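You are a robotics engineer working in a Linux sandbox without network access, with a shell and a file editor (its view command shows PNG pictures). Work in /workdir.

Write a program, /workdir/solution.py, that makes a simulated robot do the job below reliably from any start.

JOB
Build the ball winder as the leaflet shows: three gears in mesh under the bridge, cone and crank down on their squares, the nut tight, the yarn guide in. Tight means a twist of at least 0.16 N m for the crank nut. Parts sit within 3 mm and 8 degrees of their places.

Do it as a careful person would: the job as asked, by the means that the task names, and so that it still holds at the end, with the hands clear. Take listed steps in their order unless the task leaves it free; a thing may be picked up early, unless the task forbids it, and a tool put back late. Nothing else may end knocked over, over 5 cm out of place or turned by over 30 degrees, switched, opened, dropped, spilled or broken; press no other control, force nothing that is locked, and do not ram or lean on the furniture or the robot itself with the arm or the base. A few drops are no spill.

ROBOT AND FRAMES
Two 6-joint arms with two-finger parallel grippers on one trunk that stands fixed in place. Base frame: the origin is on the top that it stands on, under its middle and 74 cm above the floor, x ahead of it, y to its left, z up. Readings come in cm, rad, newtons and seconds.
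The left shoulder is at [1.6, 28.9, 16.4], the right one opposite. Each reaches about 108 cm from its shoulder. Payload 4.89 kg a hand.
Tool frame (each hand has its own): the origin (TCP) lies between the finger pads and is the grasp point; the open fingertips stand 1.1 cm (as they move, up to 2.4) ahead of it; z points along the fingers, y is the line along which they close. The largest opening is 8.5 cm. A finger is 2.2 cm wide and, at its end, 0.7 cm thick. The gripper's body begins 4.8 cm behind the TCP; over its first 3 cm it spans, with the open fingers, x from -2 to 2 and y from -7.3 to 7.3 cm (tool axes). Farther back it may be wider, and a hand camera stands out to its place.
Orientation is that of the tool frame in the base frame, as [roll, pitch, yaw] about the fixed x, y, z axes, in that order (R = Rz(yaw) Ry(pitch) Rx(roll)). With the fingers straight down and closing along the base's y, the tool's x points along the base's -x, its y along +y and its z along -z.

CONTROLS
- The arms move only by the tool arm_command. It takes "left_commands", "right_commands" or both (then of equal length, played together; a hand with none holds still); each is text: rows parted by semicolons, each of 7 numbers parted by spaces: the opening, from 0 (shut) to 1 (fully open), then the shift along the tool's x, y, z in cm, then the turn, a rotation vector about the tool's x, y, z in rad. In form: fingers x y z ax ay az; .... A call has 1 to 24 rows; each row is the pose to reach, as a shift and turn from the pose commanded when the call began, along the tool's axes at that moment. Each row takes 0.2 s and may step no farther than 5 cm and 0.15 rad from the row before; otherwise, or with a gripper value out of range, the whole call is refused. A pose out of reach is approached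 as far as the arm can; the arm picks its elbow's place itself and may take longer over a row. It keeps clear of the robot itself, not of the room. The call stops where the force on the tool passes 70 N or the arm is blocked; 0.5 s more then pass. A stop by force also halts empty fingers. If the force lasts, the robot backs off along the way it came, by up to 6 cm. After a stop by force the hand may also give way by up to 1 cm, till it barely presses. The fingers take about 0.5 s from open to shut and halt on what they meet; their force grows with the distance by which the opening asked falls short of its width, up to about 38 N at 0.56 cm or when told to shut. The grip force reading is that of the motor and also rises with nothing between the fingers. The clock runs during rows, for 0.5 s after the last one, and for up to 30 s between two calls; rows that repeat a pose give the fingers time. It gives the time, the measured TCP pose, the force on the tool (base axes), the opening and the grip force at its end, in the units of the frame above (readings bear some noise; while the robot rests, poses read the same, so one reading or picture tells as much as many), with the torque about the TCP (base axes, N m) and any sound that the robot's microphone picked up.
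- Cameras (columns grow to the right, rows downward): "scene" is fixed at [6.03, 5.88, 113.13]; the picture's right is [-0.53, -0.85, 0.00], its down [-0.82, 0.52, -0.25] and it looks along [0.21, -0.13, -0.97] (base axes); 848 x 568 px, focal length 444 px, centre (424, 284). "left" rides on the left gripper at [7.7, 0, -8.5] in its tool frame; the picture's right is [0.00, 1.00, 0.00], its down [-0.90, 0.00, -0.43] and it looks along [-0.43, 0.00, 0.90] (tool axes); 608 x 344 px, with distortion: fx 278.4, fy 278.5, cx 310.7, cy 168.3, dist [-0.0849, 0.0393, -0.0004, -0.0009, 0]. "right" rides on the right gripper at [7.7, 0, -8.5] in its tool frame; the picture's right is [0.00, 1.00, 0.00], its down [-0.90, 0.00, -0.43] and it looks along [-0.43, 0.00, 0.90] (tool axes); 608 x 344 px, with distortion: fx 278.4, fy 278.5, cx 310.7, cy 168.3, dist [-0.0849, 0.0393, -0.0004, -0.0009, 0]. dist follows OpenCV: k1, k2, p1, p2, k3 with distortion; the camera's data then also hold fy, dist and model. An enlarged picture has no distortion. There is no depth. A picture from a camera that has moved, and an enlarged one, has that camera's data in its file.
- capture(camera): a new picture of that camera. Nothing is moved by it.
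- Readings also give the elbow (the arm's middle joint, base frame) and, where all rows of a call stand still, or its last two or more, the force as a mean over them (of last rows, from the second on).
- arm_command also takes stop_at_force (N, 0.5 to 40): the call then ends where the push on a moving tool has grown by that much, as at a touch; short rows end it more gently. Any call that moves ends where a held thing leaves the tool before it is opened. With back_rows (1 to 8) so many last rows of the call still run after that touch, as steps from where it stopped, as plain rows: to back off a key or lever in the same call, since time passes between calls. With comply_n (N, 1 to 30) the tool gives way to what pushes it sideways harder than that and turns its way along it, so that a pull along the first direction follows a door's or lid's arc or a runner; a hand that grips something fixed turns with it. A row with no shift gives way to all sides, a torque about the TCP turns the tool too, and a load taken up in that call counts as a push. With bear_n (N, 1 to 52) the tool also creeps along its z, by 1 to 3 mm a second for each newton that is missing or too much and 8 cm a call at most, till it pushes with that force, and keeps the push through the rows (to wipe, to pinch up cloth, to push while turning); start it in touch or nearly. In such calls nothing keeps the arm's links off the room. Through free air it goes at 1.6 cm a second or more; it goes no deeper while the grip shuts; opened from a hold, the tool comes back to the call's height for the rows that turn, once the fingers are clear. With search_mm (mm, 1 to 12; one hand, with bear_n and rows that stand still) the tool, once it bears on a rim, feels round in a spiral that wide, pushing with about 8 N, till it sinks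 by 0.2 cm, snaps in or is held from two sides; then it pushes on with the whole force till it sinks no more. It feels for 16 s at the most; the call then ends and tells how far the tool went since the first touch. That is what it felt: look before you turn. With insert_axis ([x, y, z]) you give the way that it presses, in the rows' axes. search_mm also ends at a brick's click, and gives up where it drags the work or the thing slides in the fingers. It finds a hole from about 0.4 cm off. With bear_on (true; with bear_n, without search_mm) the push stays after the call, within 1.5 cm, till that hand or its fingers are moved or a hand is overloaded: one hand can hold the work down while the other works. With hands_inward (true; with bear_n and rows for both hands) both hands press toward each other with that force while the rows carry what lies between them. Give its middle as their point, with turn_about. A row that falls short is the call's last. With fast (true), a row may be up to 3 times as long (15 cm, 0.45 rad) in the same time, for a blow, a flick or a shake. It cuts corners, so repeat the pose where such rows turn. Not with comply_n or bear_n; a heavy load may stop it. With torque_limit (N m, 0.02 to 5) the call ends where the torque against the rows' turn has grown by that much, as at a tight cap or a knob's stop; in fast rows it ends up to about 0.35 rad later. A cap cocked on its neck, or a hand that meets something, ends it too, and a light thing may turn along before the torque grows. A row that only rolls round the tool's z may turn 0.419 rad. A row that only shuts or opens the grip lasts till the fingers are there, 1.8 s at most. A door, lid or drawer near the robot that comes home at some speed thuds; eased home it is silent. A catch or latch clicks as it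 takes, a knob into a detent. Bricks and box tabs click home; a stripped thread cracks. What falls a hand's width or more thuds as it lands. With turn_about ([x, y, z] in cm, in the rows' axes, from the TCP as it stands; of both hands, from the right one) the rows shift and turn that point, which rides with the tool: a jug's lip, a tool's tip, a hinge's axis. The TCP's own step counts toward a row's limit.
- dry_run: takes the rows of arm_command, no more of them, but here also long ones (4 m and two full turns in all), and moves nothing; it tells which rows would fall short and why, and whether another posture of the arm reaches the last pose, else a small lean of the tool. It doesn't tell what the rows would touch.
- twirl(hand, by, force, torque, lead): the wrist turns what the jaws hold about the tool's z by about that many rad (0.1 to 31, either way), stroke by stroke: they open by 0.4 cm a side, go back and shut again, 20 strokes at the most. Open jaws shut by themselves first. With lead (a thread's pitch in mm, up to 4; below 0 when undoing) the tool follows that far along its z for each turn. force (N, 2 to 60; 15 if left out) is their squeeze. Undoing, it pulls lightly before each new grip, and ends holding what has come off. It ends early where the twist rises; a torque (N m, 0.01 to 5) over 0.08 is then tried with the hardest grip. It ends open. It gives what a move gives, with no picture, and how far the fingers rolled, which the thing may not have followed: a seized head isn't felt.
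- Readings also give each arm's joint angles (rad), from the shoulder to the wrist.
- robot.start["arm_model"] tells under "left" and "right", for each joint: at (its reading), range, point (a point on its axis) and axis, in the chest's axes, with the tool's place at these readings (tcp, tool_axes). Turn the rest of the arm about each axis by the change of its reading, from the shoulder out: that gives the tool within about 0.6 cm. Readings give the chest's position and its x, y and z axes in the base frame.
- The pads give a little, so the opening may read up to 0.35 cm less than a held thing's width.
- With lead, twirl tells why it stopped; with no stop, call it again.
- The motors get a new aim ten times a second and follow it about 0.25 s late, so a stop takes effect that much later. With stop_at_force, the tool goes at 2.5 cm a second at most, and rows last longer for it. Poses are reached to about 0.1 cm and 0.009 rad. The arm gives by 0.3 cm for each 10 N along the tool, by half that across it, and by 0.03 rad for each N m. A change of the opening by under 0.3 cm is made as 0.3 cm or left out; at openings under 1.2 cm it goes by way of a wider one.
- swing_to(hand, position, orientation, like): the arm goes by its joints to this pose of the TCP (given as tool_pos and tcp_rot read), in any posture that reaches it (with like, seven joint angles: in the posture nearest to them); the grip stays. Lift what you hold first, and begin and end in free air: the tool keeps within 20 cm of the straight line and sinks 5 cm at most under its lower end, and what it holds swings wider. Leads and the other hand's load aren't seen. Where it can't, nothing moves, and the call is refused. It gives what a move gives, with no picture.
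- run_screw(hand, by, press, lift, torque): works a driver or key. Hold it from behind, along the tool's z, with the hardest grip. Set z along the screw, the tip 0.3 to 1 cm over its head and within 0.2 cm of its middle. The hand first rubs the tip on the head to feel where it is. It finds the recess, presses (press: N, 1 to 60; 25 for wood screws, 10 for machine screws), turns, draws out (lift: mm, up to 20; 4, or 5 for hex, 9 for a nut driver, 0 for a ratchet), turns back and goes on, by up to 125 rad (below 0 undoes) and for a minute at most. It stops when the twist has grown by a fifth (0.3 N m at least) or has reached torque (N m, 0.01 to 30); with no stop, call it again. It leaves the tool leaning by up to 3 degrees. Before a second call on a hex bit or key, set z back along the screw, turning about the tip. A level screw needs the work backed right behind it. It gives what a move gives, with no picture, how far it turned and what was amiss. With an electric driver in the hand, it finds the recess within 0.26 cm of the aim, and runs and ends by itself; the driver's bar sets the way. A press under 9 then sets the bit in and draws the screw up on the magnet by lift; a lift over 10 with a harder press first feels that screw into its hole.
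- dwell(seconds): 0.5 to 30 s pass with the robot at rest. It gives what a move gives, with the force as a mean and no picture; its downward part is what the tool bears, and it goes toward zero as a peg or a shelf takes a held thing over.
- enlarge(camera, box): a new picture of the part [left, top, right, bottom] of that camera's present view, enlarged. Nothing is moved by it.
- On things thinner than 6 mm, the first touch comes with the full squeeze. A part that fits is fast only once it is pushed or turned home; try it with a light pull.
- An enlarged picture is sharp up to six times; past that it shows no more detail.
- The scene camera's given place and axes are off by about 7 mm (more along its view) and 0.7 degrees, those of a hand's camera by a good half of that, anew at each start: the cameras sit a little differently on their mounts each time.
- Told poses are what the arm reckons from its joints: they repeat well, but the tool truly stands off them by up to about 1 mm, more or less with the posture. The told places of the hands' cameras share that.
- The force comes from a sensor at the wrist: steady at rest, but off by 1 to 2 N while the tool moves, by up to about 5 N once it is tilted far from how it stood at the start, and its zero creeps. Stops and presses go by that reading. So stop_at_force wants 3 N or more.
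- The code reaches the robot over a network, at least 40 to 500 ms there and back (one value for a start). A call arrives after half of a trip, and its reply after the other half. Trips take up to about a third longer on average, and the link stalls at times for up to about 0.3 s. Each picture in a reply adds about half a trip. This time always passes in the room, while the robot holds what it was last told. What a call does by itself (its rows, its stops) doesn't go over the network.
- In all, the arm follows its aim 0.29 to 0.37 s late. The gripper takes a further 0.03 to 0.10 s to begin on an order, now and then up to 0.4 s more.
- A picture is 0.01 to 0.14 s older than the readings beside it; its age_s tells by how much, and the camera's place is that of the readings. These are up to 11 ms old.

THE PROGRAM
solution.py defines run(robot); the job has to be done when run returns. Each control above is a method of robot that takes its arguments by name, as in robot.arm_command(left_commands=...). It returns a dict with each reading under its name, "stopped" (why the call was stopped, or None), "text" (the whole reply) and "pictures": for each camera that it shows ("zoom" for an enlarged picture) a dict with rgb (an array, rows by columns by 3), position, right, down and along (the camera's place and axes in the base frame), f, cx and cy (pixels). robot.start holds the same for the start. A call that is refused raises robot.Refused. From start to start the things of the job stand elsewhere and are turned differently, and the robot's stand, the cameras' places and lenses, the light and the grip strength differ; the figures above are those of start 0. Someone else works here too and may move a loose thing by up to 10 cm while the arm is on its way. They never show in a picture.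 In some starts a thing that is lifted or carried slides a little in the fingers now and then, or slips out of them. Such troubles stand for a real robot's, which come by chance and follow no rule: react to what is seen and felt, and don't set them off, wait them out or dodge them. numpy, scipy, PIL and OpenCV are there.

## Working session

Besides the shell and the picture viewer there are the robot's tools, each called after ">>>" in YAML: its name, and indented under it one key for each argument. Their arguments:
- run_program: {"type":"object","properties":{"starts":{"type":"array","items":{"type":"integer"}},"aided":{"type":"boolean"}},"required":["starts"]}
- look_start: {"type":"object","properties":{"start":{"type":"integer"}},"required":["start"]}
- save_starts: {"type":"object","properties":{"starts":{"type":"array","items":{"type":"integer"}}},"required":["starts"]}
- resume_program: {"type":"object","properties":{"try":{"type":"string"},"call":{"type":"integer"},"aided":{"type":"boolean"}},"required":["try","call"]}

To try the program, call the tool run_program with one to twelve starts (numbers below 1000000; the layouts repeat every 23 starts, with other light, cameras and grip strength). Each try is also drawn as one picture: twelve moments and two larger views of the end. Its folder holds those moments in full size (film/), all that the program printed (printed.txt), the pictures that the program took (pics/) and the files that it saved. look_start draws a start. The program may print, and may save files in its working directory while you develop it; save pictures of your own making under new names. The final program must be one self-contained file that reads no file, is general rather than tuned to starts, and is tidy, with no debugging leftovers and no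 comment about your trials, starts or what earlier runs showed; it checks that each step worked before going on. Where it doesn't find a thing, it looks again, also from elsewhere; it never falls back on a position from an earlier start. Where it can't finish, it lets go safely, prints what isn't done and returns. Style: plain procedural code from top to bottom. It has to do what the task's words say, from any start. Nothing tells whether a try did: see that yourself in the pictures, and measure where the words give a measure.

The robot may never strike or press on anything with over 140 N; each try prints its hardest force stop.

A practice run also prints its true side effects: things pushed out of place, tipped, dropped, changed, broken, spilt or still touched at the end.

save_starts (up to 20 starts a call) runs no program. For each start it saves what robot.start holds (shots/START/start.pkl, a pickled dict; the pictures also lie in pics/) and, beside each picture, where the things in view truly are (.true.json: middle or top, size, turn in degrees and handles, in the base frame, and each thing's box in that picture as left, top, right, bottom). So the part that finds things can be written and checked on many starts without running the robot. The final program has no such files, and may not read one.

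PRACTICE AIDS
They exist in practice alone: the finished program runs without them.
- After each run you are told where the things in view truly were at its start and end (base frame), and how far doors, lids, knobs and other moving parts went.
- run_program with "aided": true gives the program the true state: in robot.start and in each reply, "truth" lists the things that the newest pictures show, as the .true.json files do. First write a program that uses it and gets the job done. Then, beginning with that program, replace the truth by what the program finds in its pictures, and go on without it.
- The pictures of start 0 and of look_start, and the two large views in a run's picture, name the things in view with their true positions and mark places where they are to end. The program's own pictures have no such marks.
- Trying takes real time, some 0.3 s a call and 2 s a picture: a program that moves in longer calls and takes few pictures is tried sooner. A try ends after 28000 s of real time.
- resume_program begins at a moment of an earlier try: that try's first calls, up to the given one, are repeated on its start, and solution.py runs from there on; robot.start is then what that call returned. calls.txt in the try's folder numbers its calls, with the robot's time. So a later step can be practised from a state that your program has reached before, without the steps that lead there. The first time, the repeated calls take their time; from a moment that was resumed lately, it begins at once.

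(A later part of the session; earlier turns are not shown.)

```bash
cd /workdir && cat src/a_geom.py src/b_parts.py src/c_fit.py
```

```text
from functools import lru_cache
from heapq import heappop, heappush
from itertools import islice, product

import cv2
import numpy as np
from scipy.optimize import least_squares
from scipy.spatial import ConvexHull
from scipy.spatial.distance import cdist
from scipy.spatial.transform import Rotation

# ---------------------------------------------------------------- poses (4 x 4, cm, degrees)

UP = np.array([0.0, 0.0, 1.0])


def unit(v):
    return np.asarray(v, float) / max(np.linalg.norm(v), 1e-12)


def pose(place=(0, 0, 0), axes=np.eye(3)):
    T = np.eye(4)
    T[:3, :3], T[:3, 3] = axes, place
    return T


def shift(x=0.0, y=0.0, z=0.0):
    return pose((x, y, z))


def turn(axis, degrees):
    return pose(axes=cv2.Rodrigues(unit(axis) * np.radians(degrees))[0])


def spin(degrees):
    return turn(UP, degrees)


def inv(T):
    return pose(-T[:3, :3].T @ T[:3, 3], T[:3, :3].T)


def apply(T, points):
    return np.asarray(points, float) @ T[:3, :3].T + T[:3, 3]


def from_vector(v):
    return pose(v[:3], cv2.Rodrigues(np.array(v[3:6], float))[0])


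def to_vector(T):
    return np.r_[T[:3, 3], Rotation.from_matrix(T[:3, :3]).as_rotvec()]


def angle_between(a, b):
    return np.degrees(np.arccos(np.clip(unit(a) @ unit(b), -1, 1)))


def tilt_of(T):
    return angle_between(T[:3, 2], UP)


def heading(T):
    return np.degrees(np.arctan2(T[1, 0] - T[0, 1], T[0, 0] + T[1, 1]))


def wrap(degrees, period=360.0):
    return (degrees + period / 2) % period - period / 2


def leaning_to(direction):
    """The shortest turn that brings the z axis into this direction."""
    axis = np.cross(UP, direction)
    return turn(axis if np.linalg.norm(axis) > 1e-9 else (1, 0, 0), angle_between(UP, direction))


# ---------------------------------------------------------------- shapes

def ring(radius, z, x=0.0, y=0.0, n=36):
    a = np.arange(n) * 2 * np.pi / n
    return np.c_[x + radius * np.cos(a), y + radius * np.sin(a), np.full(n, z)]


def rect(half_x, half_y, z, x=0.0, y=0.0):
    return np.array([[x + a * half_x, y + b * half_y, z] for a, b in ((1, 1), (-1, 1), (-1, -1), (1, -1))])


def lathe(profile, x=0.0, y=0.0, n=36):
    return np.vstack([ring(radius, z, x, y, n) for radius, z in profile])


def block(half_x, half_y, low, high, x=0.0, y=0.0):
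    return np.vstack([rect(half_x, half_y, low, x, y), rect(half_x, half_y, high, x, y)])


def grown(points, r):
    ways = np.array([unit(np.array(v) - 1.0) for v in np.ndindex(3, 3, 3) if v != (1, 1, 1)])
    return (np.array(points)[:, None] + r * ways).reshape(-1, 3)


def rounded(half_x, half_y, low, high, r, x=0.0, y=0.0):
    return grown(block(half_x - r, half_y - r, low + r, high - r, x, y), r)


def planes_of(points):
    return np.unique(ConvexHull(points).equations.round(6), axis=0)


def thinned(points, spacing):
    return points[np.unique(np.round(points / spacing), axis=0, return_index=True)[1]]


def make_shape(solids, smooth=(), rims=(), bulk=None, spacing=0.15):
    """A thing made of convex solids (smooth ones show no creases) and the rims of holes (points, normal, depth).

    Points along its edges are matched to pictures; its bulk is a plainer outline that hides and hinders others."""
    edges = []
    for k, points in enumerate([*solids, *smooth]):
        hull = ConvexHull(points)
        face, side = np.nonzero(hull.neighbors > np.arange(len(hull.neighbors))[:, None])
        n1, n2 = hull.equations[face, :3], hull.equations[hull.neighbors[face, side], :3]
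        a, b = (points[hull.simplices[face, (side + s) % 3]] for s in (1, 2))
        bend = (n1 * n2).sum(1)
        edges.append(np.c_[a, b, n1, n2, (bend < 0.9) & (k < len(solids)), 0 * bend][bend < 0.99999])
    for points, normal, depth in rims:
        edges.append(np.c_[points, np.roll(points, 1, 0), np.tile((*normal, *normal, 1, depth), (len(points), 1))])
    edges = np.vstack(edges)
    span = edges[:, 3:6] - edges[:, :3]
    length = np.linalg.norm(span, axis=1)
    count = np.maximum(1, np.round(length / spacing)).astype(int)
    own = np.repeat(np.arange(len(edges)), count)
    part = (np.concatenate([np.arange(c) for c in count]) + 0.5) / count[own]
    point, n1, n2 = edges[own, :3] + span[own] * part[:, None], edges[own, 6:9], edges[own, 9:12]
    planes, bend = [planes_of(p) for p in [*solids, *smooth]], (n1 * n2).sum(1, keepdims=True)
    beyond = [point + 0.02 * (a - bend * b) - 0.002 * b for a, b in ((n1, n2), (n2, n1))]
    real = (bend[:, 0] > 0.9) | (np.minimum(*(clearance(planes, p) for p in beyond)) > 0)
    own, point, n1, n2 = own[real], point[real], n1[real], n2[real]
    corners = np.vstack([*solids, *smooth])
    low, high, bulk = corners.min(0), corners.max(0), bulk or [*solids, *smooth]
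    return dict(point=point, tangent=span[own] / length[own, None], n1=n1, n2=n2, sharp=edges[own, 12] > 0,
                level1=(point * n1).sum(1), level2=(point * n2).sum(1),
                weight=np.minimum(1.0, length[own] / count[own] / spacing),
                lifted=point + (0.012 + edges[own, 13:] / 2) * (n1 + n2),
                planes=planes, corners=corners[ConvexHull(corners).vertices],
                lumps=bulk, bulk=[planes_of(p) for p in bulk], skin=thinned(point, 0.4),
                middle=(low + high) / 2, size=np.linalg.norm(high - low), longest=np.eye(3)[np.argmax(high - low)])


def move_planes(T, solids):
    return [planes @ inv(T) for planes in solids]


def stacked(solids):
    return np.vstack(solids).astype(np.float32), np.cumsum([0] + [len(p) for p in solids[:-1]])


def crosses(solids, starts, ends):
    """Which of the lines from starts to ends pass through one of the solids."""
    planes, first = stacked(solids)
    height = planes[:, :3] @ starts.T.astype(np.float32) + planes[:, 3:]
    rate = planes[:, :3] @ (ends - starts).T.astype(np.float32)
    t = -height / np.where(np.abs(rate) < 1e-9, np.float32(1e-9), rate)
    enter = np.maximum.reduceat(np.where(rate <= -1e-9, t, 0), first)
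    leave = np.minimum.reduceat(np.where(rate > -1e-9, t, 1), first)
    return (np.maximum(enter, 0) < np.minimum(leave, 1)).any(0)


def clearance(solids, points):
    """How far each point stays outside all of the solids (below 0: inside one)."""
    planes, first = stacked(solids)
    return np.maximum.reduceat(planes[:, :3] @ points.T.astype(np.float32) + planes[:, 3:], first).min(0)


# ---------------------------------------------------------------- the kit

BOARD_TOP = 0.9
AXLES = dict(large=6.22, idler=-0.16, small=-4.44)
TEETH = dict(large=24, idler=18, small=10)
DOWELS = (-7.62, 11.32)
SOCKET = -11.23
STAND, RESTS = (-2.0, -31.0), (3.5, 0.0)
THREAD_START, THREAD_END, PITCH = 8.05, 7.25, 0.125
TIGHT = 0.16


def board_shape():
    rests = [rounded(2.9, 0.5, 0.7, 1.7, 0.08, RESTS[0], y) for y in (-6.0, 6.0)]
    strips = [rounded(2.0, 0.5, 0.7, 1.7, 0.08, -11.5, y) for y in (-19.5, -24.2)]
    return make_shape([], [block(16, 41, 0, BOARD_TOP), rounded(1.3, 1.8, 0.7, 2.7, 0.08, *STAND), *rests, *strips],
                      spacing=0.4)


def base_shape():
    pins = [(y, 0.9, 2.4, 0.4, top) for y, top in zip(AXLES.values(), (8.5, 4.8, 7.0))]
    pins += [(y, 0.8, 5.0, 0.3, 5.9) for y in DOWELS]
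    solids, bulk = [], [block(4.79, 13.0, BOARD_TOP, 2.1), block(1.2, 1.2, 2.0, 3.97, 0, SOCKET)]
    for y, foot, shoulder, radius, top in pins:
        solids += [lathe([(foot, 2.05), (foot, shoulder)], 0, y),
                   lathe([(radius, shoulder - 0.03), (radius, top - 0.16), (radius - 0.12, top)], 0, y, 24)]
        bulk += [lathe([(foot, 2.05), (foot, shoulder)], 0, y, 12), lathe([(radius, 2.05), (radius, top)], 0, y, 8)]
    smooth = [rounded(4.79, 13.0, BOARD_TOP, 2.1, 0.1), rounded(1.2, 1.2, 1.5, 3.97, 0.1, 0, SOCKET)]
    return make_shape(solids, smooth, [(rect(0.5, 0.31, 3.97, 0, SOCKET), UP, 0)], bulk)


def gear_shape(teeth, hub, top):
    root, tip = 0.15 * teeth - 0.35, 0.15 * teeth + 0.27
    flank = [(root - 0.06, 0.24), (root + 0.25, 0.215), (tip, 0.07)]
    tooth = np.array([(x, s * y, z) for x, y in flank for s in (1, -1) for z in (0.16, 0.84)]
                     + [(x, s * 0.075, z) for x in (root - 0.06, tip - 0.03) for s in (1, -1) for z in (0, 1)])
    solids = [lathe([(root, 0), (root, 1)], n=48), lathe([(1.1, 0.95), (1.1, hub - 0.1), (1.0, hub)])]
    solids += [apply(spin(360 * k / teeth), tooth) for k in range(teeth)]
    bulk = [lathe([(tip, 0), (tip, 1)], n=20), lathe([(1.1, 0), (1.1, hub)], n=12)]
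    if top > hub:
        solids.append(np.vstack([block(0.7, 0.7, hub - 0.05, top - 0.155), rect(0.58, 0.58, top)]))
        bulk.append(solids[-1])
    return make_shape(solids, [], [(ring(0.42, top, n=24), UP, 0)], bulk, 0.12)


def bridge_shape():
    holes = [(-9.47, 0.34), (9.47, 0.34), (-6.28, 1.18), (4.36, 1.18)]
    rims = [(ring(r + more, z, 0, y), UP, 0.9 - z) for y, r in holes for more, z in ((0.12, 0.9), (0, 0.76))]
    return make_shape([], [rounded(1.89, 10.66, 0, 0.9, 0.1)], rims, spacing=0.2)


def crank_shape():
    knob = lathe([(0.33, 1.18), (0.81, 2.2), (0.81, 4.2), (0.62, 4.4)], 5.04, 0, 24)
    rims = [(rect(0.78, 0.78, 1.2), UP, 0), (rect(0.82, 0.82, 0), -UP, 0)]
    return make_shape([], [rounded(3.7, 1.3, 0, 1.2, 0.1, 2.35), knob], rims)


def nut_shape():
    knurl, boss = [(0.9, 0.45), (1.45, 0.58), (1.45, 1.7), (1.245, 1.9)], lathe([(0.89, 0), (0.89, 0.5)], n=24)
    rims = [(ring(0.51, 1.9, n=16), UP, 0), (ring(0.51, 0, n=16), -UP, 0)]
    solids = [apply(spin(way), lathe(knurl, n=8)) for way in (11.25, -11.25)]
    return make_shape([*solids, boss], [], rims, [0.97 * lathe(knurl, n=16), boss], 0.08)


def cone_shape():
    outline = [[(4.0, 0), (4.0, 0.5)], [(2.14, 0.48), (1.75, 7.6), (1.41, 8.0)]]
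    rims = [(ring(2.16, 0.5), UP, 0), (ring(1.76, 7.6), UP, 0)]
    rims += [(rect(0.83, 0.83, 0), -UP, 0), (rect(0.72, 0.72, 0.15), -UP, 0.15)]
    return make_shape([lathe(p, n=48) for p in outline], [], rims, [lathe(p, n=16) for p in outline], 0.2)


def guide_shape():
    wire = ring(0.19, 0, 0.9, 0, 8)[:, [0, 2, 1]]
    bead = np.vstack([wire, apply(spin(30), wire)])
    eye = [apply(shift(0, 0, 9.35) @ turn((1, 0, 0), 90) @ spin(30 * k), bead) for k in range(12)]
    post = [rounded(0.69, 0.6, 1.43, 8.37, 0.08), np.vstack([rect(0.4, 0.18, 0), block(0.49, 0.28, 0.1, 1.45)])]
    return make_shape([], post + eye, bulk=post + [np.vstack(eye)])


SHAPES = dict(board=board_shape(), base=base_shape(), large=gear_shape(24, 3.6, 4.8), idler=gear_shape(18, 2.4, 2.4),
              small=gear_shape(10, 3.6, 4.8), bridge=bridge_shape(), crank=crank_shape(), nut=nut_shape(),
              cone=cone_shape(), guide=guide_shape())
SQUARE = make_shape([np.vstack([block(0.7, 0.7, 3.6, 4.645), rect(0.58, 0.58, 4.8)])], spacing=0.1)
STEPS = ("large", "idler", "small", "bridge", "crank", "nut", "cone", "guide")




# ---------------------------------------------------------------- fitting shapes to pictures

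def project(shot, points):
    q = apply(inv(shot["pose"]), points)
    return q[..., :2] / np.maximum(q[..., 2:], 0.5) * shot["f"] + (shot["cx"], shot["cy"])


def rays(shot, pixels):
    pixels = np.atleast_2d(pixels)
    way = np.c_[(pixels - (shot["cx"], shot["cy"])) / shot["f"], np.ones(len(pixels))] @ shot["pose"][:3, :3].T
    return way / np.linalg.norm(way, axis=1, keepdims=True)


def on_level(shot, pixels, z):
    way, eye = rays(shot, pixels), shot["pose"][:3, 3]
    return eye + way * ((z - eye[2]) / np.minimum(way[:, 2], -1e-3))[:, None]


def in_picture(shot, uv, border=3):
    height, width = shot["rgb"].shape[:2]
    return ((uv > border) & (uv < (width - 1 - border, height - 1 - border))).all(-1)


def sample(image, uv):
    uv = uv.astype(np.float32)
    return cv2.remap(image, uv[..., 0], uv[..., 1], cv2.INTER_LINEAR, borderMode=cv2.BORDER_REPLICATE)


def visible_edges(shape, T, shot, others=(), most=700):
    """Edge points of the shape that this picture can show: place, tangent and weight, in the shape's frame."""
    eye = apply(inv(T), shot["pose"][:3, 3])
    f1, f2 = shape["n1"] @ eye > shape["level1"], shape["n2"] @ eye > shape["level2"]
    keep = np.nonzero((f1 != f2) | (f1 & shape["sharp"]))[0]
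    keep = keep[in_picture(shot, project(shot, apply(T, shape["point"][keep])))]
    stride = 1 + len(keep) // (2 * most)
    keep = keep[::stride]
    if len(keep):
        hiding = shape["planes"] + move_planes(inv(T), [*others, *shot["hiding"]])
        keep = keep[~crosses(hiding, shape["lifted"][keep], eye[None])]
    return shape["point"][keep], shape["tangent"][keep], (shape["weight"] * np.where(f1 & f2, 0.5, 1.0))[keep] * stride


def edge_profiles(shot, points, tangents, reach):
    """The change of colour across each edge point, for steps of one pixel out to the reach."""
    uv = project(shot, points)
    along = project(shot, points + 0.01 * tangents) - uv
    along /= np.linalg.norm(along, axis=1, keepdims=True) + 1e-12
    across = np.c_[-along[:, 1], along[:, 0]]
    line = uv[:, None] + np.arange(-reach - 2, reach + 3)[:, None] * across[:, None]
    colour = sum(sample(shot["lab"], line + s * along[:, None]) for s in (-1.5, 0, 1.5)) / 3
    return np.linalg.norm(colour[:, 2:] - colour[:, :-2], axis=2) / 2, across


def match_edges(shot, points, tangents, reach):
    """For each edge point: the way across it, the offset of the picture's edge in pixels, and how clear that is."""
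    slope, across = edge_profiles(shot, points, tangents, reach)
    inner, steps = slope[:, 1:-1], np.arange(-reach, reach + 1)
    peak = (inner >= slope[:, :-2]) & (inner > slope[:, 2:])
    merit = peak * inner / (inner + 4.0) * np.exp(-1.5 * (steps / reach) ** 2)
    k, n = merit.argmax(1), np.arange(len(points))
    a, b, c = slope[n, k], slope[n, k + 1], slope[n, k + 2]
    offset = steps[k] + 0.5 * (a - c) / np.minimum(a - 2 * b + c, -1e-6)
    return across, np.clip(offset, -reach, reach), peak[n, k] * b ** 2 / (b ** 2 + 6.0)


def edge_equations(shot, T, edges, reach, centre):
    """Weighted equations for a small move of the shape (a shift, and a turn about centre), in pixels."""
    points, tangents = apply(T, edges[0]), edges[1] @ T[:3, :3].T
    across, offset, clear = match_edges(shot, points, tangents, reach)
    q = apply(inv(shot["pose"]), points)
    way = np.c_[across, -(across * q[:, :2]).sum(1) / q[:, 2]] * (shot["f"] / q[:, 2:]) @ shot["pose"][:3, :3].T
    weight = np.sqrt(edges[2] * clear / (1 + (offset / (0.35 * reach)) ** 2))
    return np.c_[way, np.cross(points - centre, way)] * weight[:, None], offset * weight


def edge_support(shape, T, shots, others=()):
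    """The share of the shape's visible edges that the pictures bear out, from 0 to 1; each direction counts alike."""
    found, total = np.zeros(4), np.full(4, 1e-9)
    for shot in shots:
        points, tangents, weight = visible_edges(shape, T, shot, others)
        if len(points):
            across, offset, clear = match_edges(shot, apply(T, points), tangents @ T[:3, :3].T, 4)
            along = project(shot, apply(T, shape["middle"] + np.array([(0, 0, 0), shape["longest"]])))
            way = np.arctan2(*across.T) - np.arctan2(*(along[1] - along[0]))
            way = np.round(way * 4 / np.pi).astype(int) % 4
            found += np.bincount(way, weight * clear * np.exp(-(offset / 1.5) ** 2), 4)
            total += np.bincount(way, weight, 4)
    return np.exp(np.average(np.log(found / total + 0.05), weights=total / (total + 0.1 * total.sum()))) - 0.05


def edge_evidence(shape, T, shots, others):
    """How much of the pictures' edges the shape accounts for, less what it claims in vain."""
    evidence = 0.0
    for shot in shots:
        points, tangents, weight = visible_edges(shape, T, shot, others, 2000)
        if len(points):
            _, offset, clear = match_edges(shot, apply(T, points), tangents @ T[:3, :3].T, 4)
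            side = 0.25 * shot["f"] / np.linalg.norm(shot["pose"][:3, 3] - (0, 0, 3) - T[:3, 3] * (1, 1, 0))
            _, tile = np.unique(project(shot, apply(T, points)) // side, axis=0, return_inverse=True)
            met = np.zeros(tile.max() + 1)
            np.maximum.at(met, tile.ravel(), clear * np.exp(-(offset / 1.5) ** 2))
            evidence += (met - 0.3).sum()
    return evidence


def moved(T, step, centre):
    return pose(centre) @ from_vector(step) @ pose(-centre) @ T


def fit_edges(shape, T, shots, slack=(0.2, 0.1, 0.05), stiff=(0, 0, 0, 0, 0, 0), others=()):
    """Move the shape until its edges lie on those of the pictures; stiff holds back single ways of moving."""
    gone, stiff = np.zeros(6), np.array(stiff, float)
    for reach_cm in slack:
        edges = [visible_edges(shape, T, shot, others) for shot in shots]
        for _ in range(3):
            centre = apply(T, shape["middle"])
            A, b = [np.diag(stiff), np.diag([8.0] * 3 + [15.0] * 3)], [-stiff * gone, np.zeros(6)]
            for shot, seen in zip(shots, edges):
                if len(seen[0]):
                    reach = max(3, int(reach_cm * shot["f"] / np.linalg.norm(centre - shot["pose"][:3, 3]) + 0.5))
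                    rows, offsets = edge_equations(shot, T, seen, reach, centre)
                    A.append(rows)
                    b.append(offsets)
            step = np.linalg.lstsq(np.vstack(A), np.concatenate(b), rcond=None)[0]
            T, gone = moved(T, step, centre), gone + step
    return T


def edge_ways(shot, T, points, tangents):
    """Which of eight directions lies across each of these edge points in the picture, and its pixels to the cm."""
    along = (project(shot, apply(T, points + 0.01 * tangents)) - project(shot, apply(T, points))) / 0.01
    return np.round(np.arctan2(along[:, 0], -along[:, 1]) * 8 / np.pi).astype(int) % 8, np.hypot(*along.T)


def edge_fields(shot, scale):
    """For eight directions, how much each pixel of the shrunk picture looks like an edge across that direction.

    The edges of the things that the picture is known to show are left out."""
    lab = cv2.resize(shot["lab"], None, fx=scale, fy=scale, interpolation=cv2.INTER_AREA)
    gx, gy = cv2.Sobel(lab, -1, 1, 0) / 8, cv2.Sobel(lab, -1, 0, 1) / 8
    total, known, fields = (gx ** 2 + gy ** 2).sum(2) + 1e-6, np.zeros((8, *lab.shape[:2]), np.uint8), []
    for shape, T, others in shot.get("known", ()):
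        points, tangents, _ = visible_edges(shape, T, shot, others, 5000)
        u, v = np.minimum((project(shot, apply(T, points)) + 0.5) * scale, np.array(lab.shape[1::-1]) - 1).astype(int).T
        known[(edge_ways(shot, T, points, tangents)[0] + np.array([[-1], [0], [1]])) % 8, v, u] = 1
    crest = total / (total + 8) * np.minimum(1, 2.5 * total / cv2.dilate(total, np.ones((3, 3)))) ** 2
    for a, explained in zip(np.arange(8) * np.pi / 8, known):
        field = crest * (((gx * np.cos(a) + gy * np.sin(a)) ** 2).sum(2) / total) ** 3
        field = np.where(cv2.dilate(explained, np.ones((3, 3))), 0.25 * field, field)
        fields.append(np.pad(cv2.GaussianBlur(field.astype(np.float32), (0, 0), 0.6), 1))
    return np.array(fields)


def best_matches(shape, guesses, shot, radius, step, others=(), ways=np.eye(3)[:2], levels=(0.0,)):
    """Slide each guess along two ways, also raised by the levels, and rate how its edges meet those of the picture.

    Gives each one's best place as (rating, pose), the best first."""
    line = np.arange(-round(radius / step), round(radius / step) + 1) * step
    grid = np.array([(a, b) for a in line for b in line if np.hypot(a, b) <= radius + step / 2]) @ ways
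    middle, eye = apply(guesses[0], shape["middle"]), shot["pose"][:3, 3]
    fine = min(1.3 / step, shot["f"] / np.linalg.norm(middle - eye))
    scale = fine * np.linalg.norm(middle - eye) / shot["f"]
    field = edge_fields(shot, scale)
    busy = cv2.GaussianBlur(field.sum(0), (0, 0), 0.18 * shape["size"] * fine)
    grid = grid[np.argsort(-sample(busy, project(shot, middle + grid)[None] * scale + 1)[0])[:2500]]
    grid = np.vstack([grid + (eye - middle - grid) * level / max(1.0, eye[2] - middle[2]) for level in levels])
    offsets, found = np.float32(grid @ shot["pose"][:3, :3]).T[..., None], []
    for T in guesses:
        points, tangents, weight = visible_edges(shape, T, shot, others, 80)
        x, y, z = np.float32(apply(inv(shot["pose"]) @ T, points)).T[:, None] + offsets
        zoom = np.float32(scale * shot["f"]) / np.maximum(z, 0.5)
        u = np.clip(x * zoom + np.float32((shot["cx"] + 0.5) * scale + 1), 0, field.shape[2] - 1).astype(np.int32)
        v = np.clip(y * zoom + np.float32((shot["cy"] + 0.5) * scale + 1), 0, field.shape[1] - 1).astype(np.int32)
        way, length = edge_ways(shot, T, points, tangents)
        weight = np.float32(weight * length * scale / fine)
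        met = field.take((np.int32(way) * field.shape[1] + v) * field.shape[2] + u) @ weight
        found.append((met.max(), weight.sum(), pose(grid[met.argmax()]) @ T))
    usual = max(total for _, total, _ in found) + 4 * shape["size"]
    return sorted(((2 * met / (total + usual), T) for met, total, T in found), key=lambda match: -match[0])
```

```bash
cd /workdir && cat src/d_arm.py src/f_find.py src/h_task.py
```

```text
# ---------------------------------------------------------------- the arms

HANDS = ("left", "right")
SIDE = dict(left=1.0, right=-1.0)
OTHER = dict(left="right", right="left")
WIDEST = 8.5
CAMERA = pose((7.7, 0, -8.5), np.array([[0, -0.9028, -0.43], [1, 0, 0], [0, -0.43, 0.9028]]))


def down(yaw=0.0, lean=0.0):
    """Fingers down. At yaw 0 the camera is on the robot's side; a lean swings the fingers toward the camera."""
    return spin(yaw) @ turn((0, 1, 0), 180 + lean)


def tool_pose(cell, hand):
    now = cell["now"]
    return pose(now[hand + "_tool_pos"], Rotation.from_euler("xyz", now[hand + "_tcp_rot"]).as_matrix())


def read_arm(start, hand):
    model, chest = start["arm_model"][hand], np.array(start["chest position"])
    real = [k for k, (low, high) in enumerate(model["range"]) if high > low]
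    axes = Rotation.from_matrix(np.array(model["tool_axes"]).T).as_matrix()
    return dict(real=real, at=np.array(model["at"])[real], range=np.array(model["range"])[real],
                point=np.array(model["point"])[real] + chest, axis=np.array([unit(model["axis"][k]) for k in real]),
                tool=pose(model["tcp"] + chest, axes))


def forward(arm, angles):
    """The tool's pose at these joint angles, and a point on each joint's axis and its direction."""
    R, t, points, axes = np.eye(3), np.zeros(3), [], []
    for point, axis, change in zip(arm["point"], arm["axis"], angles - arm["at"]):
        points.append(R @ point + t)
        axes.append(R @ axis)
        R = R @ cv2.Rodrigues(axis * change)[0]
        t = points[-1] - R @ point
    return pose(t, R) @ arm["tool"], np.array(points), np.array(axes)


def joints_for(arm, goal, seed=None):
    """Joint angles that put the tool at the goal, in the arm's usual posture; None where there are none."""
    angles = np.array(arm["at"] if seed is None else seed)
    for _ in range(30):
        T, points, axes = forward(arm, angles)
        wrist = apply(T, (0, 0, -24.0))
        error = np.r_[(apply(goal, (0, 0, -24.0)) - wrist) / 30, np.cross(T[:3, 2], goal[:3, 2])]
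        if np.abs(error).max() < 1e-4:
            roll = np.radians(heading(inv(T) @ goal)) * np.sign(axes[5] @ T[:3, 2])
            angles[5] = wrap(angles[5] + roll, 2 * np.pi)
            inside = (angles > arm["range"][:, 0] + 0.06) & (angles < arm["range"][:, 1] - 0.06)
            return angles if inside.all() and angles[4] > 0.3 else None
        across = axes[:5] - np.outer(axes[:5] @ T[:3, 2], T[:3, 2])
        rates = np.c_[np.cross(axes[:5], wrist - points[:5]) / 30, across]
        step = np.linalg.solve(rates @ rates.T + 1e-4 * np.eye(5), rates @ error)
        angles[:5] += step * min(1.0, 0.35 / np.abs(step).max())
    return None


def links_of(arm, angles):
    """The arm's links from its foot to the gripper's body: both ends and the radius of each."""
    T, p, _ = forward(arm, angles)
    side = unit(p[1] - p[0])
    return [(p[0] * (1, 1, 0), p[0] + 2 * UP, 6.0), (p[0], p[1] + 2 * side, 6.0), (p[1], p[2] + 13.1 * side, 5.0),
            (p[2] + 2 * side, p[2] + 14 * side, 5.5), (p[2], p[3], 3.8), (p[3] - 3.2 * side, p[4], 4.0),
            (p[4], p[5], 4.0), (p[5], apply(T, (0, 0, -9)), 4.0)]


def between(a, b, part):
    return a @ from_vector(to_vector(inv(a) @ b) * part)


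def in_steps(start, goals, length=4.6, angle=0.135):
    """The poses along straight lines through the goals, no farther apart than this."""
    steps = []
    for goal in goals:
        v = to_vector(inv(start) @ goal)
        n = int(max(1, np.ceil(np.linalg.norm(v[:3]) / length), np.ceil(np.linalg.norm(v[3:]) / angle)))
        steps += [start @ from_vector(v * k / n) for k in range(1, n + 1)]
        start = goal
    return steps


def as_rows(start, poses):
    """The poses as shifts and turns from the start; a turn may run on past half a round."""
    rows = [np.zeros(6)]
    for T in poses:
        v = to_vector(inv(start) @ T)
        rows.append(min(v, v - np.r_[0, 0, 0, 2 * np.pi * unit(v[3:])], key=lambda w: np.linalg.norm(w - rows[-1])))
    return np.array(rows)


def as_commands(hand, rows, width):
    return {hand + "_commands": ";".join(" ".join("%.4f" % v for v in (min(1, width / WIDEST), *row)) for row in rows)}


def take_reply(cell, hand, reply, aimed=None):
    """Keep the readings. The commanded pose is followed as long as the measured one stays with it."""
    cell["now"], cell["moved"] = reply, True
    at = tool_pose(cell, hand)
    off = np.ones(6) if aimed is None or reply["stopped"] else np.abs(to_vector(inv(aimed) @ at))
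    cell["aim"][hand] = between(aimed, at, 0.4) if off[:3].max() < 0.1 and off[3:].max() < 0.01 else at
    return reply


def move(cell, hand, goals, width=None, length=4.6, **options):
    """Move the tool along straight lines through the goals. Tells whether it went all the way."""
    if width is not None:
        cell["width"][hand] = min(width, WIDEST)
    steps = in_steps(cell["aim"][hand], goals, length)
    while steps:
        rows = as_rows(cell["aim"][hand], steps[:24])
        change = np.diff(rows, axis=0)
        fits = (np.linalg.norm(change[:, :3], axis=1) < 4.99) & (np.linalg.norm(change[:, 3:], axis=1) < 0.149)
        count = int(np.cumprod(fits).sum())
        if count == 0:
            return False
        commands = as_commands(hand, rows[1:count + 1], cell["width"][hand])
        try:
            reply = cell["robot"].arm_command(**commands, **options)
        except cell["robot"].Refused:
            return False
        if take_reply(cell, hand, reply, steps[count - 1])["stopped"]:
            return False
        steps = steps[count:]
    return np.linalg.norm(tool_pose(cell, hand)[:3, 3] - goals[-1][:3, 3]) < 0.5


# ---------------------------------------------------------------- finding things

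# For each thing: the way in Lab in which its colour stands out, by about how much, and its breadth in cm.
LOOKS = dict(base=((-0.5, -1, -0.4), 20, 9), large=((-0.2, 1, 0), 35, 7), idler=((0, 0, 1), 25, 5),
             small=((-0.2, 0, -1), 40, 3.5), bridge=((0.2, 0.6, 0.8), 10, 5), cone=((1, -0.1, -0.8), 12, 8),
             crank=((-1, 0.5, -0.1), 22, 3.5), nut=((-1, -0.2, -0.4), 28, 2.8), guide=((-0.1, 0.6, 0.8), 10, 2.8))
PALE = ("bridge", "cone", "guide")
# After how many degrees about its own axis a thing looks alike, the steps in which to try that turn while it stands
# and while it leans, and in how many directions to lean it.
REPEATS = dict(base=(360, 4, 4, 1), large=(15, 5, 7.5, 30), idler=(20, 5, 10, 24), small=(36, 9, 12, 24),
               bridge=(360, 4, 5, 10), cone=(1, 1, 1, 48), crank=(360, 10, 12, 12), nut=(22.5, 11.25, 11.25, 24),
               guide=(180, 15, 45, 48))
LEANS = (12, 24, 36, 50, 65, 80, 90, 105, 120, 135, 150, 165)
FLAT = (0, 0, 1e5, 1e6, 1e6, 0)
GRID = np.stack(np.broadcast_arrays(*np.meshgrid(np.arange(2, 66, 0.4), np.arange(-62, 62, 0.4)), 2.0), -1)


def new_shot(cell, picture, hand):
    axes = Rotation.from_matrix(np.array([picture[k] for k in ("right", "down", "along")]).T).as_matrix()
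    told, lab = pose(picture["position"], axes), cv2.cvtColor(picture["rgb"].astype(np.float32) / 255, cv2.COLOR_RGB2Lab)
    shot = dict(rgb=picture["rgb"], lab=cv2.GaussianBlur(lab, (0, 0), 0.8), f=picture["f"], cx=picture["cx"],
                cy=picture["cy"], hand=hand, tool=tool_pose(cell, hand), told=told, pose=told @ cell["mount"][hand])
    fingers = hand_shape(round(cell["now"][hand + "_width"], 1))["bulk"][:5]
    links = [grown(link[:2], link[2]) for h in HANDS for link in links_of(cell["arm"][h], joints_now(cell, h))[1:3]]
    links = [planes_of(points) for points in links if in_picture(shot, project(shot, points)).any()]
    return dict(shot, hiding=move_planes(shot["tool"], fingers) + links)


def guesses_at(cell, name, spot, leans):
    """Poses in which the thing may lie at this spot with these leans. The bridge looks alike from both sides."""
    period, fine, coarse, count = REPEATS[name]
    guesses = []
    for lean in (lean for lean in leans if lean <= 90 or name != "bridge"):
        ways = np.linspace(0, 2 * np.pi, 1 + int(count * np.sin(np.radians(lean)) + 0.5), endpoint=False)
        raised = shift(0, 0, 0 if lean else dict(bridge=0.8, guide=0.4).get(name, 0))
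        guesses += [raised @ resting(cell, name, spot, turn((np.cos(a), np.sin(a), 0), lean) @ spin(yaw))
                    for a, yaw in product(ways, np.arange(0, period, coarse if lean % 180 else fine))]
    return guesses


def in_shadow(solids, shot):
    """Which places of the search grid the picture shows with one of the solids before them or just behind."""
    eye, hidden = shot["pose"][:3, 3], np.zeros(GRID.shape[:2], bool)
    floor = eye + (GRID - eye) * eye[2] / (eye[2] - GRID[0, 0, 2])
    for row in range(0, len(GRID), 10):
        ends = floor[row:row + 10].reshape(-1, 3)
        hidden[row:row + 10] = crosses([p - (0, 0, 0, 0.3) for p in solids], ends, eye[None]).reshape(-1, GRID.shape[1])
    return hidden


def peaks(contrast, free, breadth, count):
    peak = free & (contrast > 0.25) & (contrast == cv2.dilate(contrast, np.ones((int(breadth * 4) + 1,) * 2)))
    return list(GRID[peak][np.argsort(-contrast[peak])[:count]])


def likely_spots(cell, name, shot):
    """Places where the picture has a patch of about this thing's colour and breadth, or a knot of unknown edges."""
    way, usual, breadth = LOOKS[name]
    uv, known = project(shot, GRID), np.zeros(shot["rgb"].shape[:2], np.uint8)
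    if "free" not in shot:
        shot["free"] = in_picture(shot, uv) & ~in_shadow(shot["hiding"] + cell["furniture"][1:], shot)
    for other, T in cell["at"].items():
        known |= silhouette(SHAPES[other], T, shot) if other not in (name, "board") else 0
    free = shot["free"] & (sample(cv2.dilate(known, np.ones((5, 5))), uv) == 0)
    if not free.any():
        return []
    value = sample(shot["lab"], uv) @ unit(way).astype(np.float32)
    value = np.where(free, value - np.median(value[free]), 0) + 128
    around = cv2.medianBlur(np.clip(value, 0, 255).astype(np.uint8), int(breadth * 4) * 2 + 1)
    contrast = cv2.GaussianBlur((value - around) * free, (0, 0), breadth * 0.55) / usual
    spots = peaks(contrast, free, breadth, 7 if breadth < 5 else 2)
    if name in PALE:
        steep = sum((cv2.Sobel(shot["lab"], -1, *way) / 8) ** 2 for way in ((1, 0), (0, 1))).sum(2)
        edges = sample(cv2.GaussianBlur(steep / (steep + 8), (0, 0), 1.2), uv)
        free = cv2.erode(np.uint8(free), np.ones((5, 5))) > 0
        spots += peaks(cv2.GaussianBlur(edges * free, (0, 0), breadth * 1.0) / 0.4, free, breadth, 5)
    return spots


def silhouette(shape, T, shot):
    mask = np.zeros(shot["rgb"].shape[:2], np.uint8)
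    for lump in shape["lumps"]:
        outline = cv2.convexHull(np.round(project(shot, apply(T, lump)) * 8).astype(np.int32))
        cv2.fillConvexPoly(mask, outline, 1, shift=3)
    return mask


def standing_out(name, T, shot):
    """How well the colours inside and around the thing's outline bear it out, from 0 to 1."""
    way, usual, _ = LOOKS[name]
    mask = silhouette(SHAPES[name], T, shot)
    band = 0.3 * shot["f"] / np.linalg.norm(T[:3, 3] - shot["pose"][:3, 3])
    away = cv2.distanceTransform(1 - mask, cv2.DIST_L2, 3)
    inside, outside = shot["lab"][mask > 0], shot["lab"][(away > band) & (away < 3 * band)]
    if len(inside) < 30 or len(outside) < 30:
        return 0.0
    step = np.median(inside, 0) - np.median(outside, 0)
    cut = (np.median(outside, 0) + step / 2) @ unit(way)
    sorted_right = (inside @ unit(way) > cut).mean() + (outside @ unit(way) < cut).mean() - 1
    return max(0.0, sorted_right) * np.clip(step @ unit(way) / usual, 0, 1) * max(0.0, unit(step) @ unit(way)) ** 2


def sightings(cell, name, shots):
    """Where the wide pictures may show this thing: (merit, pose), the likeliest first."""
    shape, seen = SHAPES[name], []
    for shot in shots:
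        others = sight_blocks(cell, [shot], name)
        for spot in likely_spots(cell, name, shot):
            radius = dict(base=9.0, bridge=8.0, cone=4.0, crank=3.5, guide=3.5).get(name, 2.0)
            guesses = guesses_at(cell, name, spot, [0])
            rating, T = best_matches(shape, guesses, shot, radius, max(0.25, radius / 14), others)[0]
            seen.append((rating * max(standing_out(name, T, shot), rating * (name in PALE)), T))
    places = []
    for merit, T in sorted(seen, key=lambda sighting: -sighting[0]):
        same = [place for place in places
                if np.linalg.norm((apply(place[1], shape["middle"]) - apply(T, shape["middle"]))[:2]) < 3]
        if same:
            same[0][0] += 0.2 * merit
        else:
            places.append([merit, T])
    return sorted(places, key=lambda place: -place[0])


def find_board(cell, shots):
    """The board is the big sheet under the winder's base."""
    shape, best = SHAPES["board"], []
    for shot in shots:
        guesses = [pose(cell["at"]["base"][:3, 3]) @ spin(yaw) @ shift(8) for yaw in range(-12, 13, 2)]
        best.append(best_matches(shape, guesses, shot, 12, 0.5, cell["furniture"][1:])[0][1])
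    fits = [fit_edges(shape, T, shots, (0.8, 0.4), FLAT, cell["furniture"][1:]) for T in best]
    return max(fits, key=lambda T: edge_support(shape, T, shots, cell["furniture"][1:]))


# ---------------------------------------------------------------- taking hold

# Where a part may be held: x and y of the place, the least height there, the height that the fingertips keep above,
# the part's width, the step between the turns of the hand (and the first turn), how far past the place the fingertips
# reach, and the greatest lean with which the part can be fitted (below 0: it has to be taken anew for that).
HOLDS = dict(large=[(0, 0, 2.6, 1.35, 2.2, (15, 0), 1.2, 40)],
             idler=[(0, 0, 1.9, 1.3, 2.2, (15, 0), 0.6, 30)],
             small=[(0, 0, 2.6, 1.35, 2.2, (15, 0), 1.2, 30)],
             bridge=[(0, y, 0.5, -9, 3.78, (180, 90), 0.8, 20) for y in (-0.5, 1.5, -2.5)],
             crank=[(2.2, 0, 0.8, 0.3, 2.6, (180, 0), 0.5, 20), (5.04, 0, 3.2, 1.5, 1.62, (15, 0), 1.0, -1)],
             nut=[(0, 0, 1.2, 0.3, 2.82, (22.5, 0), 0.9, 0)],
             cone=[(0, 0, 5.6, 2.0, 3.75, (15, 0), 1.1, 20)],
             guide=[(0, 0, 7.2, 0, 1.2, (180, 0), 1.0, 50), (0, 0, 5.5, 0, 1.38, (180, 90), 0.3, 50),
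                    *[(0, y, 5.5, 0, 1.38, (180, 90), 0, 50) for y in (0.45, -0.45)],
                    *[(x, 0, 5.5, 0, 1.2, (180, 0), 0, 50) for x in (0.45, -0.45)]])
BACK = 6.5


def grasps(name):
    """All ways to hold the part: the tool's pose in the part's frame, the width, and a cost."""
    found = []
    for rank, (x, y, height, floor, width, (step, first), depth, most) in enumerate(HOLDS[name]):
        for lean in (0, *(s * a for a in (10, 20, 30, 40, 50, 60, 75, 90) for s in (1, -1))):
            a = np.radians(abs(lean))
            z = max(height, floor + depth * np.cos(a) + 1.1 * np.sin(a))
            for yaw in np.arange(first, first + 360, step):
                T = shift(x, y, z) @ down(yaw, lean) @ shift(0, 0, depth - tips_ahead(width))
                fits = abs(lean) <= most
                found.append(dict(pose=T, width=width, fits=fits, cost=abs(lean) / 12 + 0.5 * rank + 8 * (not fits)))
    return found


def squeezed(points):
    """Of points in the fingertips' frame: the width and the middle of what the pads meet, and how skew it sits.

    None if they get no hold on it."""
    inside = points[(np.abs(points[:, 0]) < 1.1) & (np.abs(points[:, 2] + 1.8) < 1.8)]
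    firm = inside[(np.abs(inside[:, 0]) < 0.9) & (inside[:, 2] < -0.2)]
    if len(firm) == 0:
        return None
    low, high = inside[:, 1].min(), inside[:, 1].max()
    touched = firm[firm[:, 1] < low + 0.12, ::2], firm[firm[:, 1] > high - 0.12, ::2]
    if not (all(map(len, touched)) and 0.8 < high - low < 7.8):
        return None
    return high - low, (low + high) / 2, cdist(*touched).min() / (high - low)


def pinches(name, now):
    """Ways to just pinch the part as it lies, so as to put it down better.

    The fingers close level or along one of the part's axes, round its middle or on its nearest edge."""
    points, found = apply(now, SHAPES[name]["point"]), []
    places = dict(bridge=[(0, y, 0.45) for y in (0, -5, 5)], guide=[(0, 0, 5.5)]).get(name, [HOLDS[name][0][:3]])
    first = np.degrees(np.arctan2(*now[1::-1, 2])) if 20 < tilt_of(now) < 160 else heading(now)
    axes = [spin(first + yaw)[:3, 1] for yaw in range(0, 360, 15)]
    axes += [axis for axis in (*now[:3, :3].T, *-now[:3, :3].T) if 0.15 < abs(axis[2]) < 0.9]
    for place, axis, lean in product(places, axes, range(-60, 61, 15)):
        along = unit(axis * axis[2] - UP)
        hand = pose(apply(now, place), np.c_[np.cross(axis, along), axis, along]) @ turn((0, 1, 0), lean)
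        across = apply(inv(hand), points)
        edge = across[np.abs(across[:, 0]) < 1.1, 2].min(initial=0) + 1.3
        for depth, floor in [(1.1, 0.3), (1.1, 0.3 + BOARD_TOP), (0.45, 0.3)] + [(edge, 0.3)] * int(edge < 0):
            tips = hand @ shift(0, 0, depth)
            tips = shift(0, 0, max(0, floor - tips[2, 3] + 1.1 * abs(tips[2, 0]))) @ tips
            width, middle, skew = squeezed(apply(inv(tips), points)) or (0, 0, np.inf)
            if skew < 0.5:
                found.append(dict(pose=inv(now) @ tips @ shift(0, middle, -tips_ahead(width)), width=width, fits=False,
                                  cost=15 + 15 * skew - 2 * depth + abs(place[1]) / 2))
    return found


def seats(cell, name):
    """The poses in which the part sits right on the winder, each with a cost."""
    base, at = cell["at"]["base"], cell["at"]
    turned = {other: heading(inv(base) @ at[other]) for other in ("large", "idler", "small") if other in cell["done"]}
    if name in ("idler", "small"):
        mate = "large" if name == "idler" else "idler"
        first = 90 - (0.5 + (90 + turned[mate]) * TEETH[mate] / 360) * 360 / TEETH[name]
        return [(0, base @ shift(0, AXLES[name], 2.4) @ spin(first + 360 * k / TEETH[name])) for k in range(TEETH[name])]
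    if name == "crank":
        ways = [turned["large"] + 90 * k for k in range(4)]
        return [(abs(wrap(way - 180)) / 20, base @ shift(0, AXLES["large"], 6.0) @ spin(way)) for way in ways]
    y, z, first, step = dict(large=(AXLES["large"], 2.4, 0, 90), bridge=(sum(DOWELS) / 2, 5.0, 0, 360),
                             nut=(AXLES["large"], THREAD_START, 0, 22.5), cone=(AXLES["small"], 6.0, 0, 15),
                             guide=(SOCKET, 2.54, 0, 180))[name]
    return [(0, base @ shift(0, y, z) @ spin(first + way)) for way in np.arange(0, 360, step)]


def places_for(cell, hand, name, grasp, targets):
    """Those of the target poses at which this hand can let go of the part, about the best first: (cost, pose)."""
    hand_open, queue = hand_shape(round(min(WIDEST, grasp["width"] + 0.9), 1)), []
    for number, (cost, T) in enumerate(targets):
        tool = T @ grasp["pose"]
        if apply(tool, hand_open["corners"])[:, 2].min() > BOARD_TOP + 0.1:
            heappush(queue, (cost + (180 - tilt_of(tool)) / 15 + 0.5, number, False))
    while queue and queue[0][0] < np.inf:
        cost, number, rated = heappop(queue)
        own, T = targets[number]
        tool = T @ grasp["pose"]
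        if not rated:
            heappush(queue, (own + awkward(cell, hand, tool), number, True))
        elif (all(room_around(cell, hand_open, tool @ shift(0, 0, -back), [name]) > 0.1 for back in (0, 3))
              and awkward(cell, hand, shift(0, 0, 8) @ tool) < np.inf):
            yield cost, T


def free_spot(cell, hand, name):
    """The handiest place on the board that has room for the part."""
    shape = SHAPES[name]
    spots = [apply(cell["at"]["board"], (x, y, 0)) for x in range(-11, 12, 2) for y in range(-36, 37, 3)]
    spots.sort(key=lambda spot: np.linalg.norm(spot[:2] - (38, SIDE[hand] * 19)))
    reach = max(5.5 if name == "guide" else 4.0, np.hypot(*(shape["corners"] - shape["middle"]).T[:2]).max())
    free = make_shape([lathe([(reach + 1.5, 1.2), (reach + 1.5, 5)], n=12)], spacing=0.7)
    return max(spots, key=lambda spot: min(0.0, room_around(cell, free, pose(spot), [name]) - 0.25))


def rests(cell, name, grasp, spot):
    """Poses in which the part can be put down at the spot, to be taken anew: each with a cost.

    The nearer to upright the better; the guide can't stand, and is best laid down with its eye to the left."""
    turns = [np.eye(4)] + [down(0, lean) @ inv(grasp["pose"]) for lean in range(-60, 61, 15)]
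    poses = [shift(0, 0, 0.25) @ resting(cell, name, spot, spin(yaw) @ R) for R in turns for yaw in range(0, 360, 45)]
    return [(angle_between(T[:3, 2], (0, 1, 0) if name == "guide" else UP) / 6, T) for T in poses]


def worked_out(cell, name, grasp, spot):
    """The plan for taking the part with this grasp, with what it costs besides the grasp; None if there is no room."""
    now, hand, width = cell["at"][name], grasp["hand"], grasp["width"]
    tool = now @ grasp["pose"]
    ready, openings = tool @ shift(0, 0, -BACK), []
    if gap_between(hand_shape(round(width + 0.4, 1)), tool, SHAPES[name], now) < 0:
        return None
    for extra in (1.8, 0.9):
        hand_open = hand_shape(round(min(WIDEST, width + extra), 1))
        rooms = [room_around(cell, hand_open, tool @ shift(0, 0, -back), [name]) for back in (0, 0.7, 2.5, 4.5)]
        if rooms[0] > 0.12 and min(rooms[1:]) > 0.2:
            openings.append((4 * max(0, 0.8 - min(rooms[1:])) + 1.8 - extra, width + extra))
    wide = [w for w in (min(WIDEST, width + 4), min(WIDEST, width + 1.8))
            if openings and room_around(cell, hand_shape(round(w, 1)), ready) > 0.7]
    worst = max(awkward(cell, hand, T) for T in (ready, shift(0, 0, 3.5) @ tool)) if wide else np.inf
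    for direct in (True, False)[not grasp["fits"]:] if worst < np.inf else ():
        targets = seats(cell, name) if direct else rests(cell, name, grasp, spot)
        for cost, _ in places_for(cell, hand, name, grasp, targets):
            cost += max(0, worst - grasp["posture"]) + min(openings)[0] + 8 * (grasp["fits"] and not direct)
            return dict(grasp, direct=direct, wide=wide[0], opening=min(openings)[1], ready=ready, cost=cost)
    return None


def plans_for(cell, name):
    """Ways to take the part from where it lies, about the best first; those like one already tried come later.

    Each is worked out, in two stages, only when its cost so far is the least."""
    now, queue = cell["at"][name], []
    spots = {hand: free_spot(cell, hand, name) for hand in HANDS}
    for number, (hand, grasp) in enumerate(product(HANDS, grasps(name) + pinches(name, now))):
        tool = now @ grasp["pose"]
        tried = sum(np.abs(T - tool)[:3, :3].max() < 0.3 and np.abs(T - tool).max() < 3 for T in cell["tried"])
        cost = grasp["cost"] + max(0, -SIDE[hand] * now[1, 3] / 8) + 2 * tried
        heappush(queue, (cost, number, dict(grasp, hand=hand)))
    while queue and queue[0][0] < np.inf:
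        cost, number, plan = heappop(queue)
        if "posture" not in plan:
            plan["posture"] = awkward(cell, plan["hand"], now @ plan["pose"])
            heappush(queue, (cost + plan["posture"], number, plan))
        elif "ready" not in plan:
            plan = worked_out(cell, name, plan, spots[plan["hand"]])
            if plan:
                plan["cost"] += cost
                heappush(queue, (0.85 * plan["cost"] - 0.3, number, plan))
        else:
            yield plan
```

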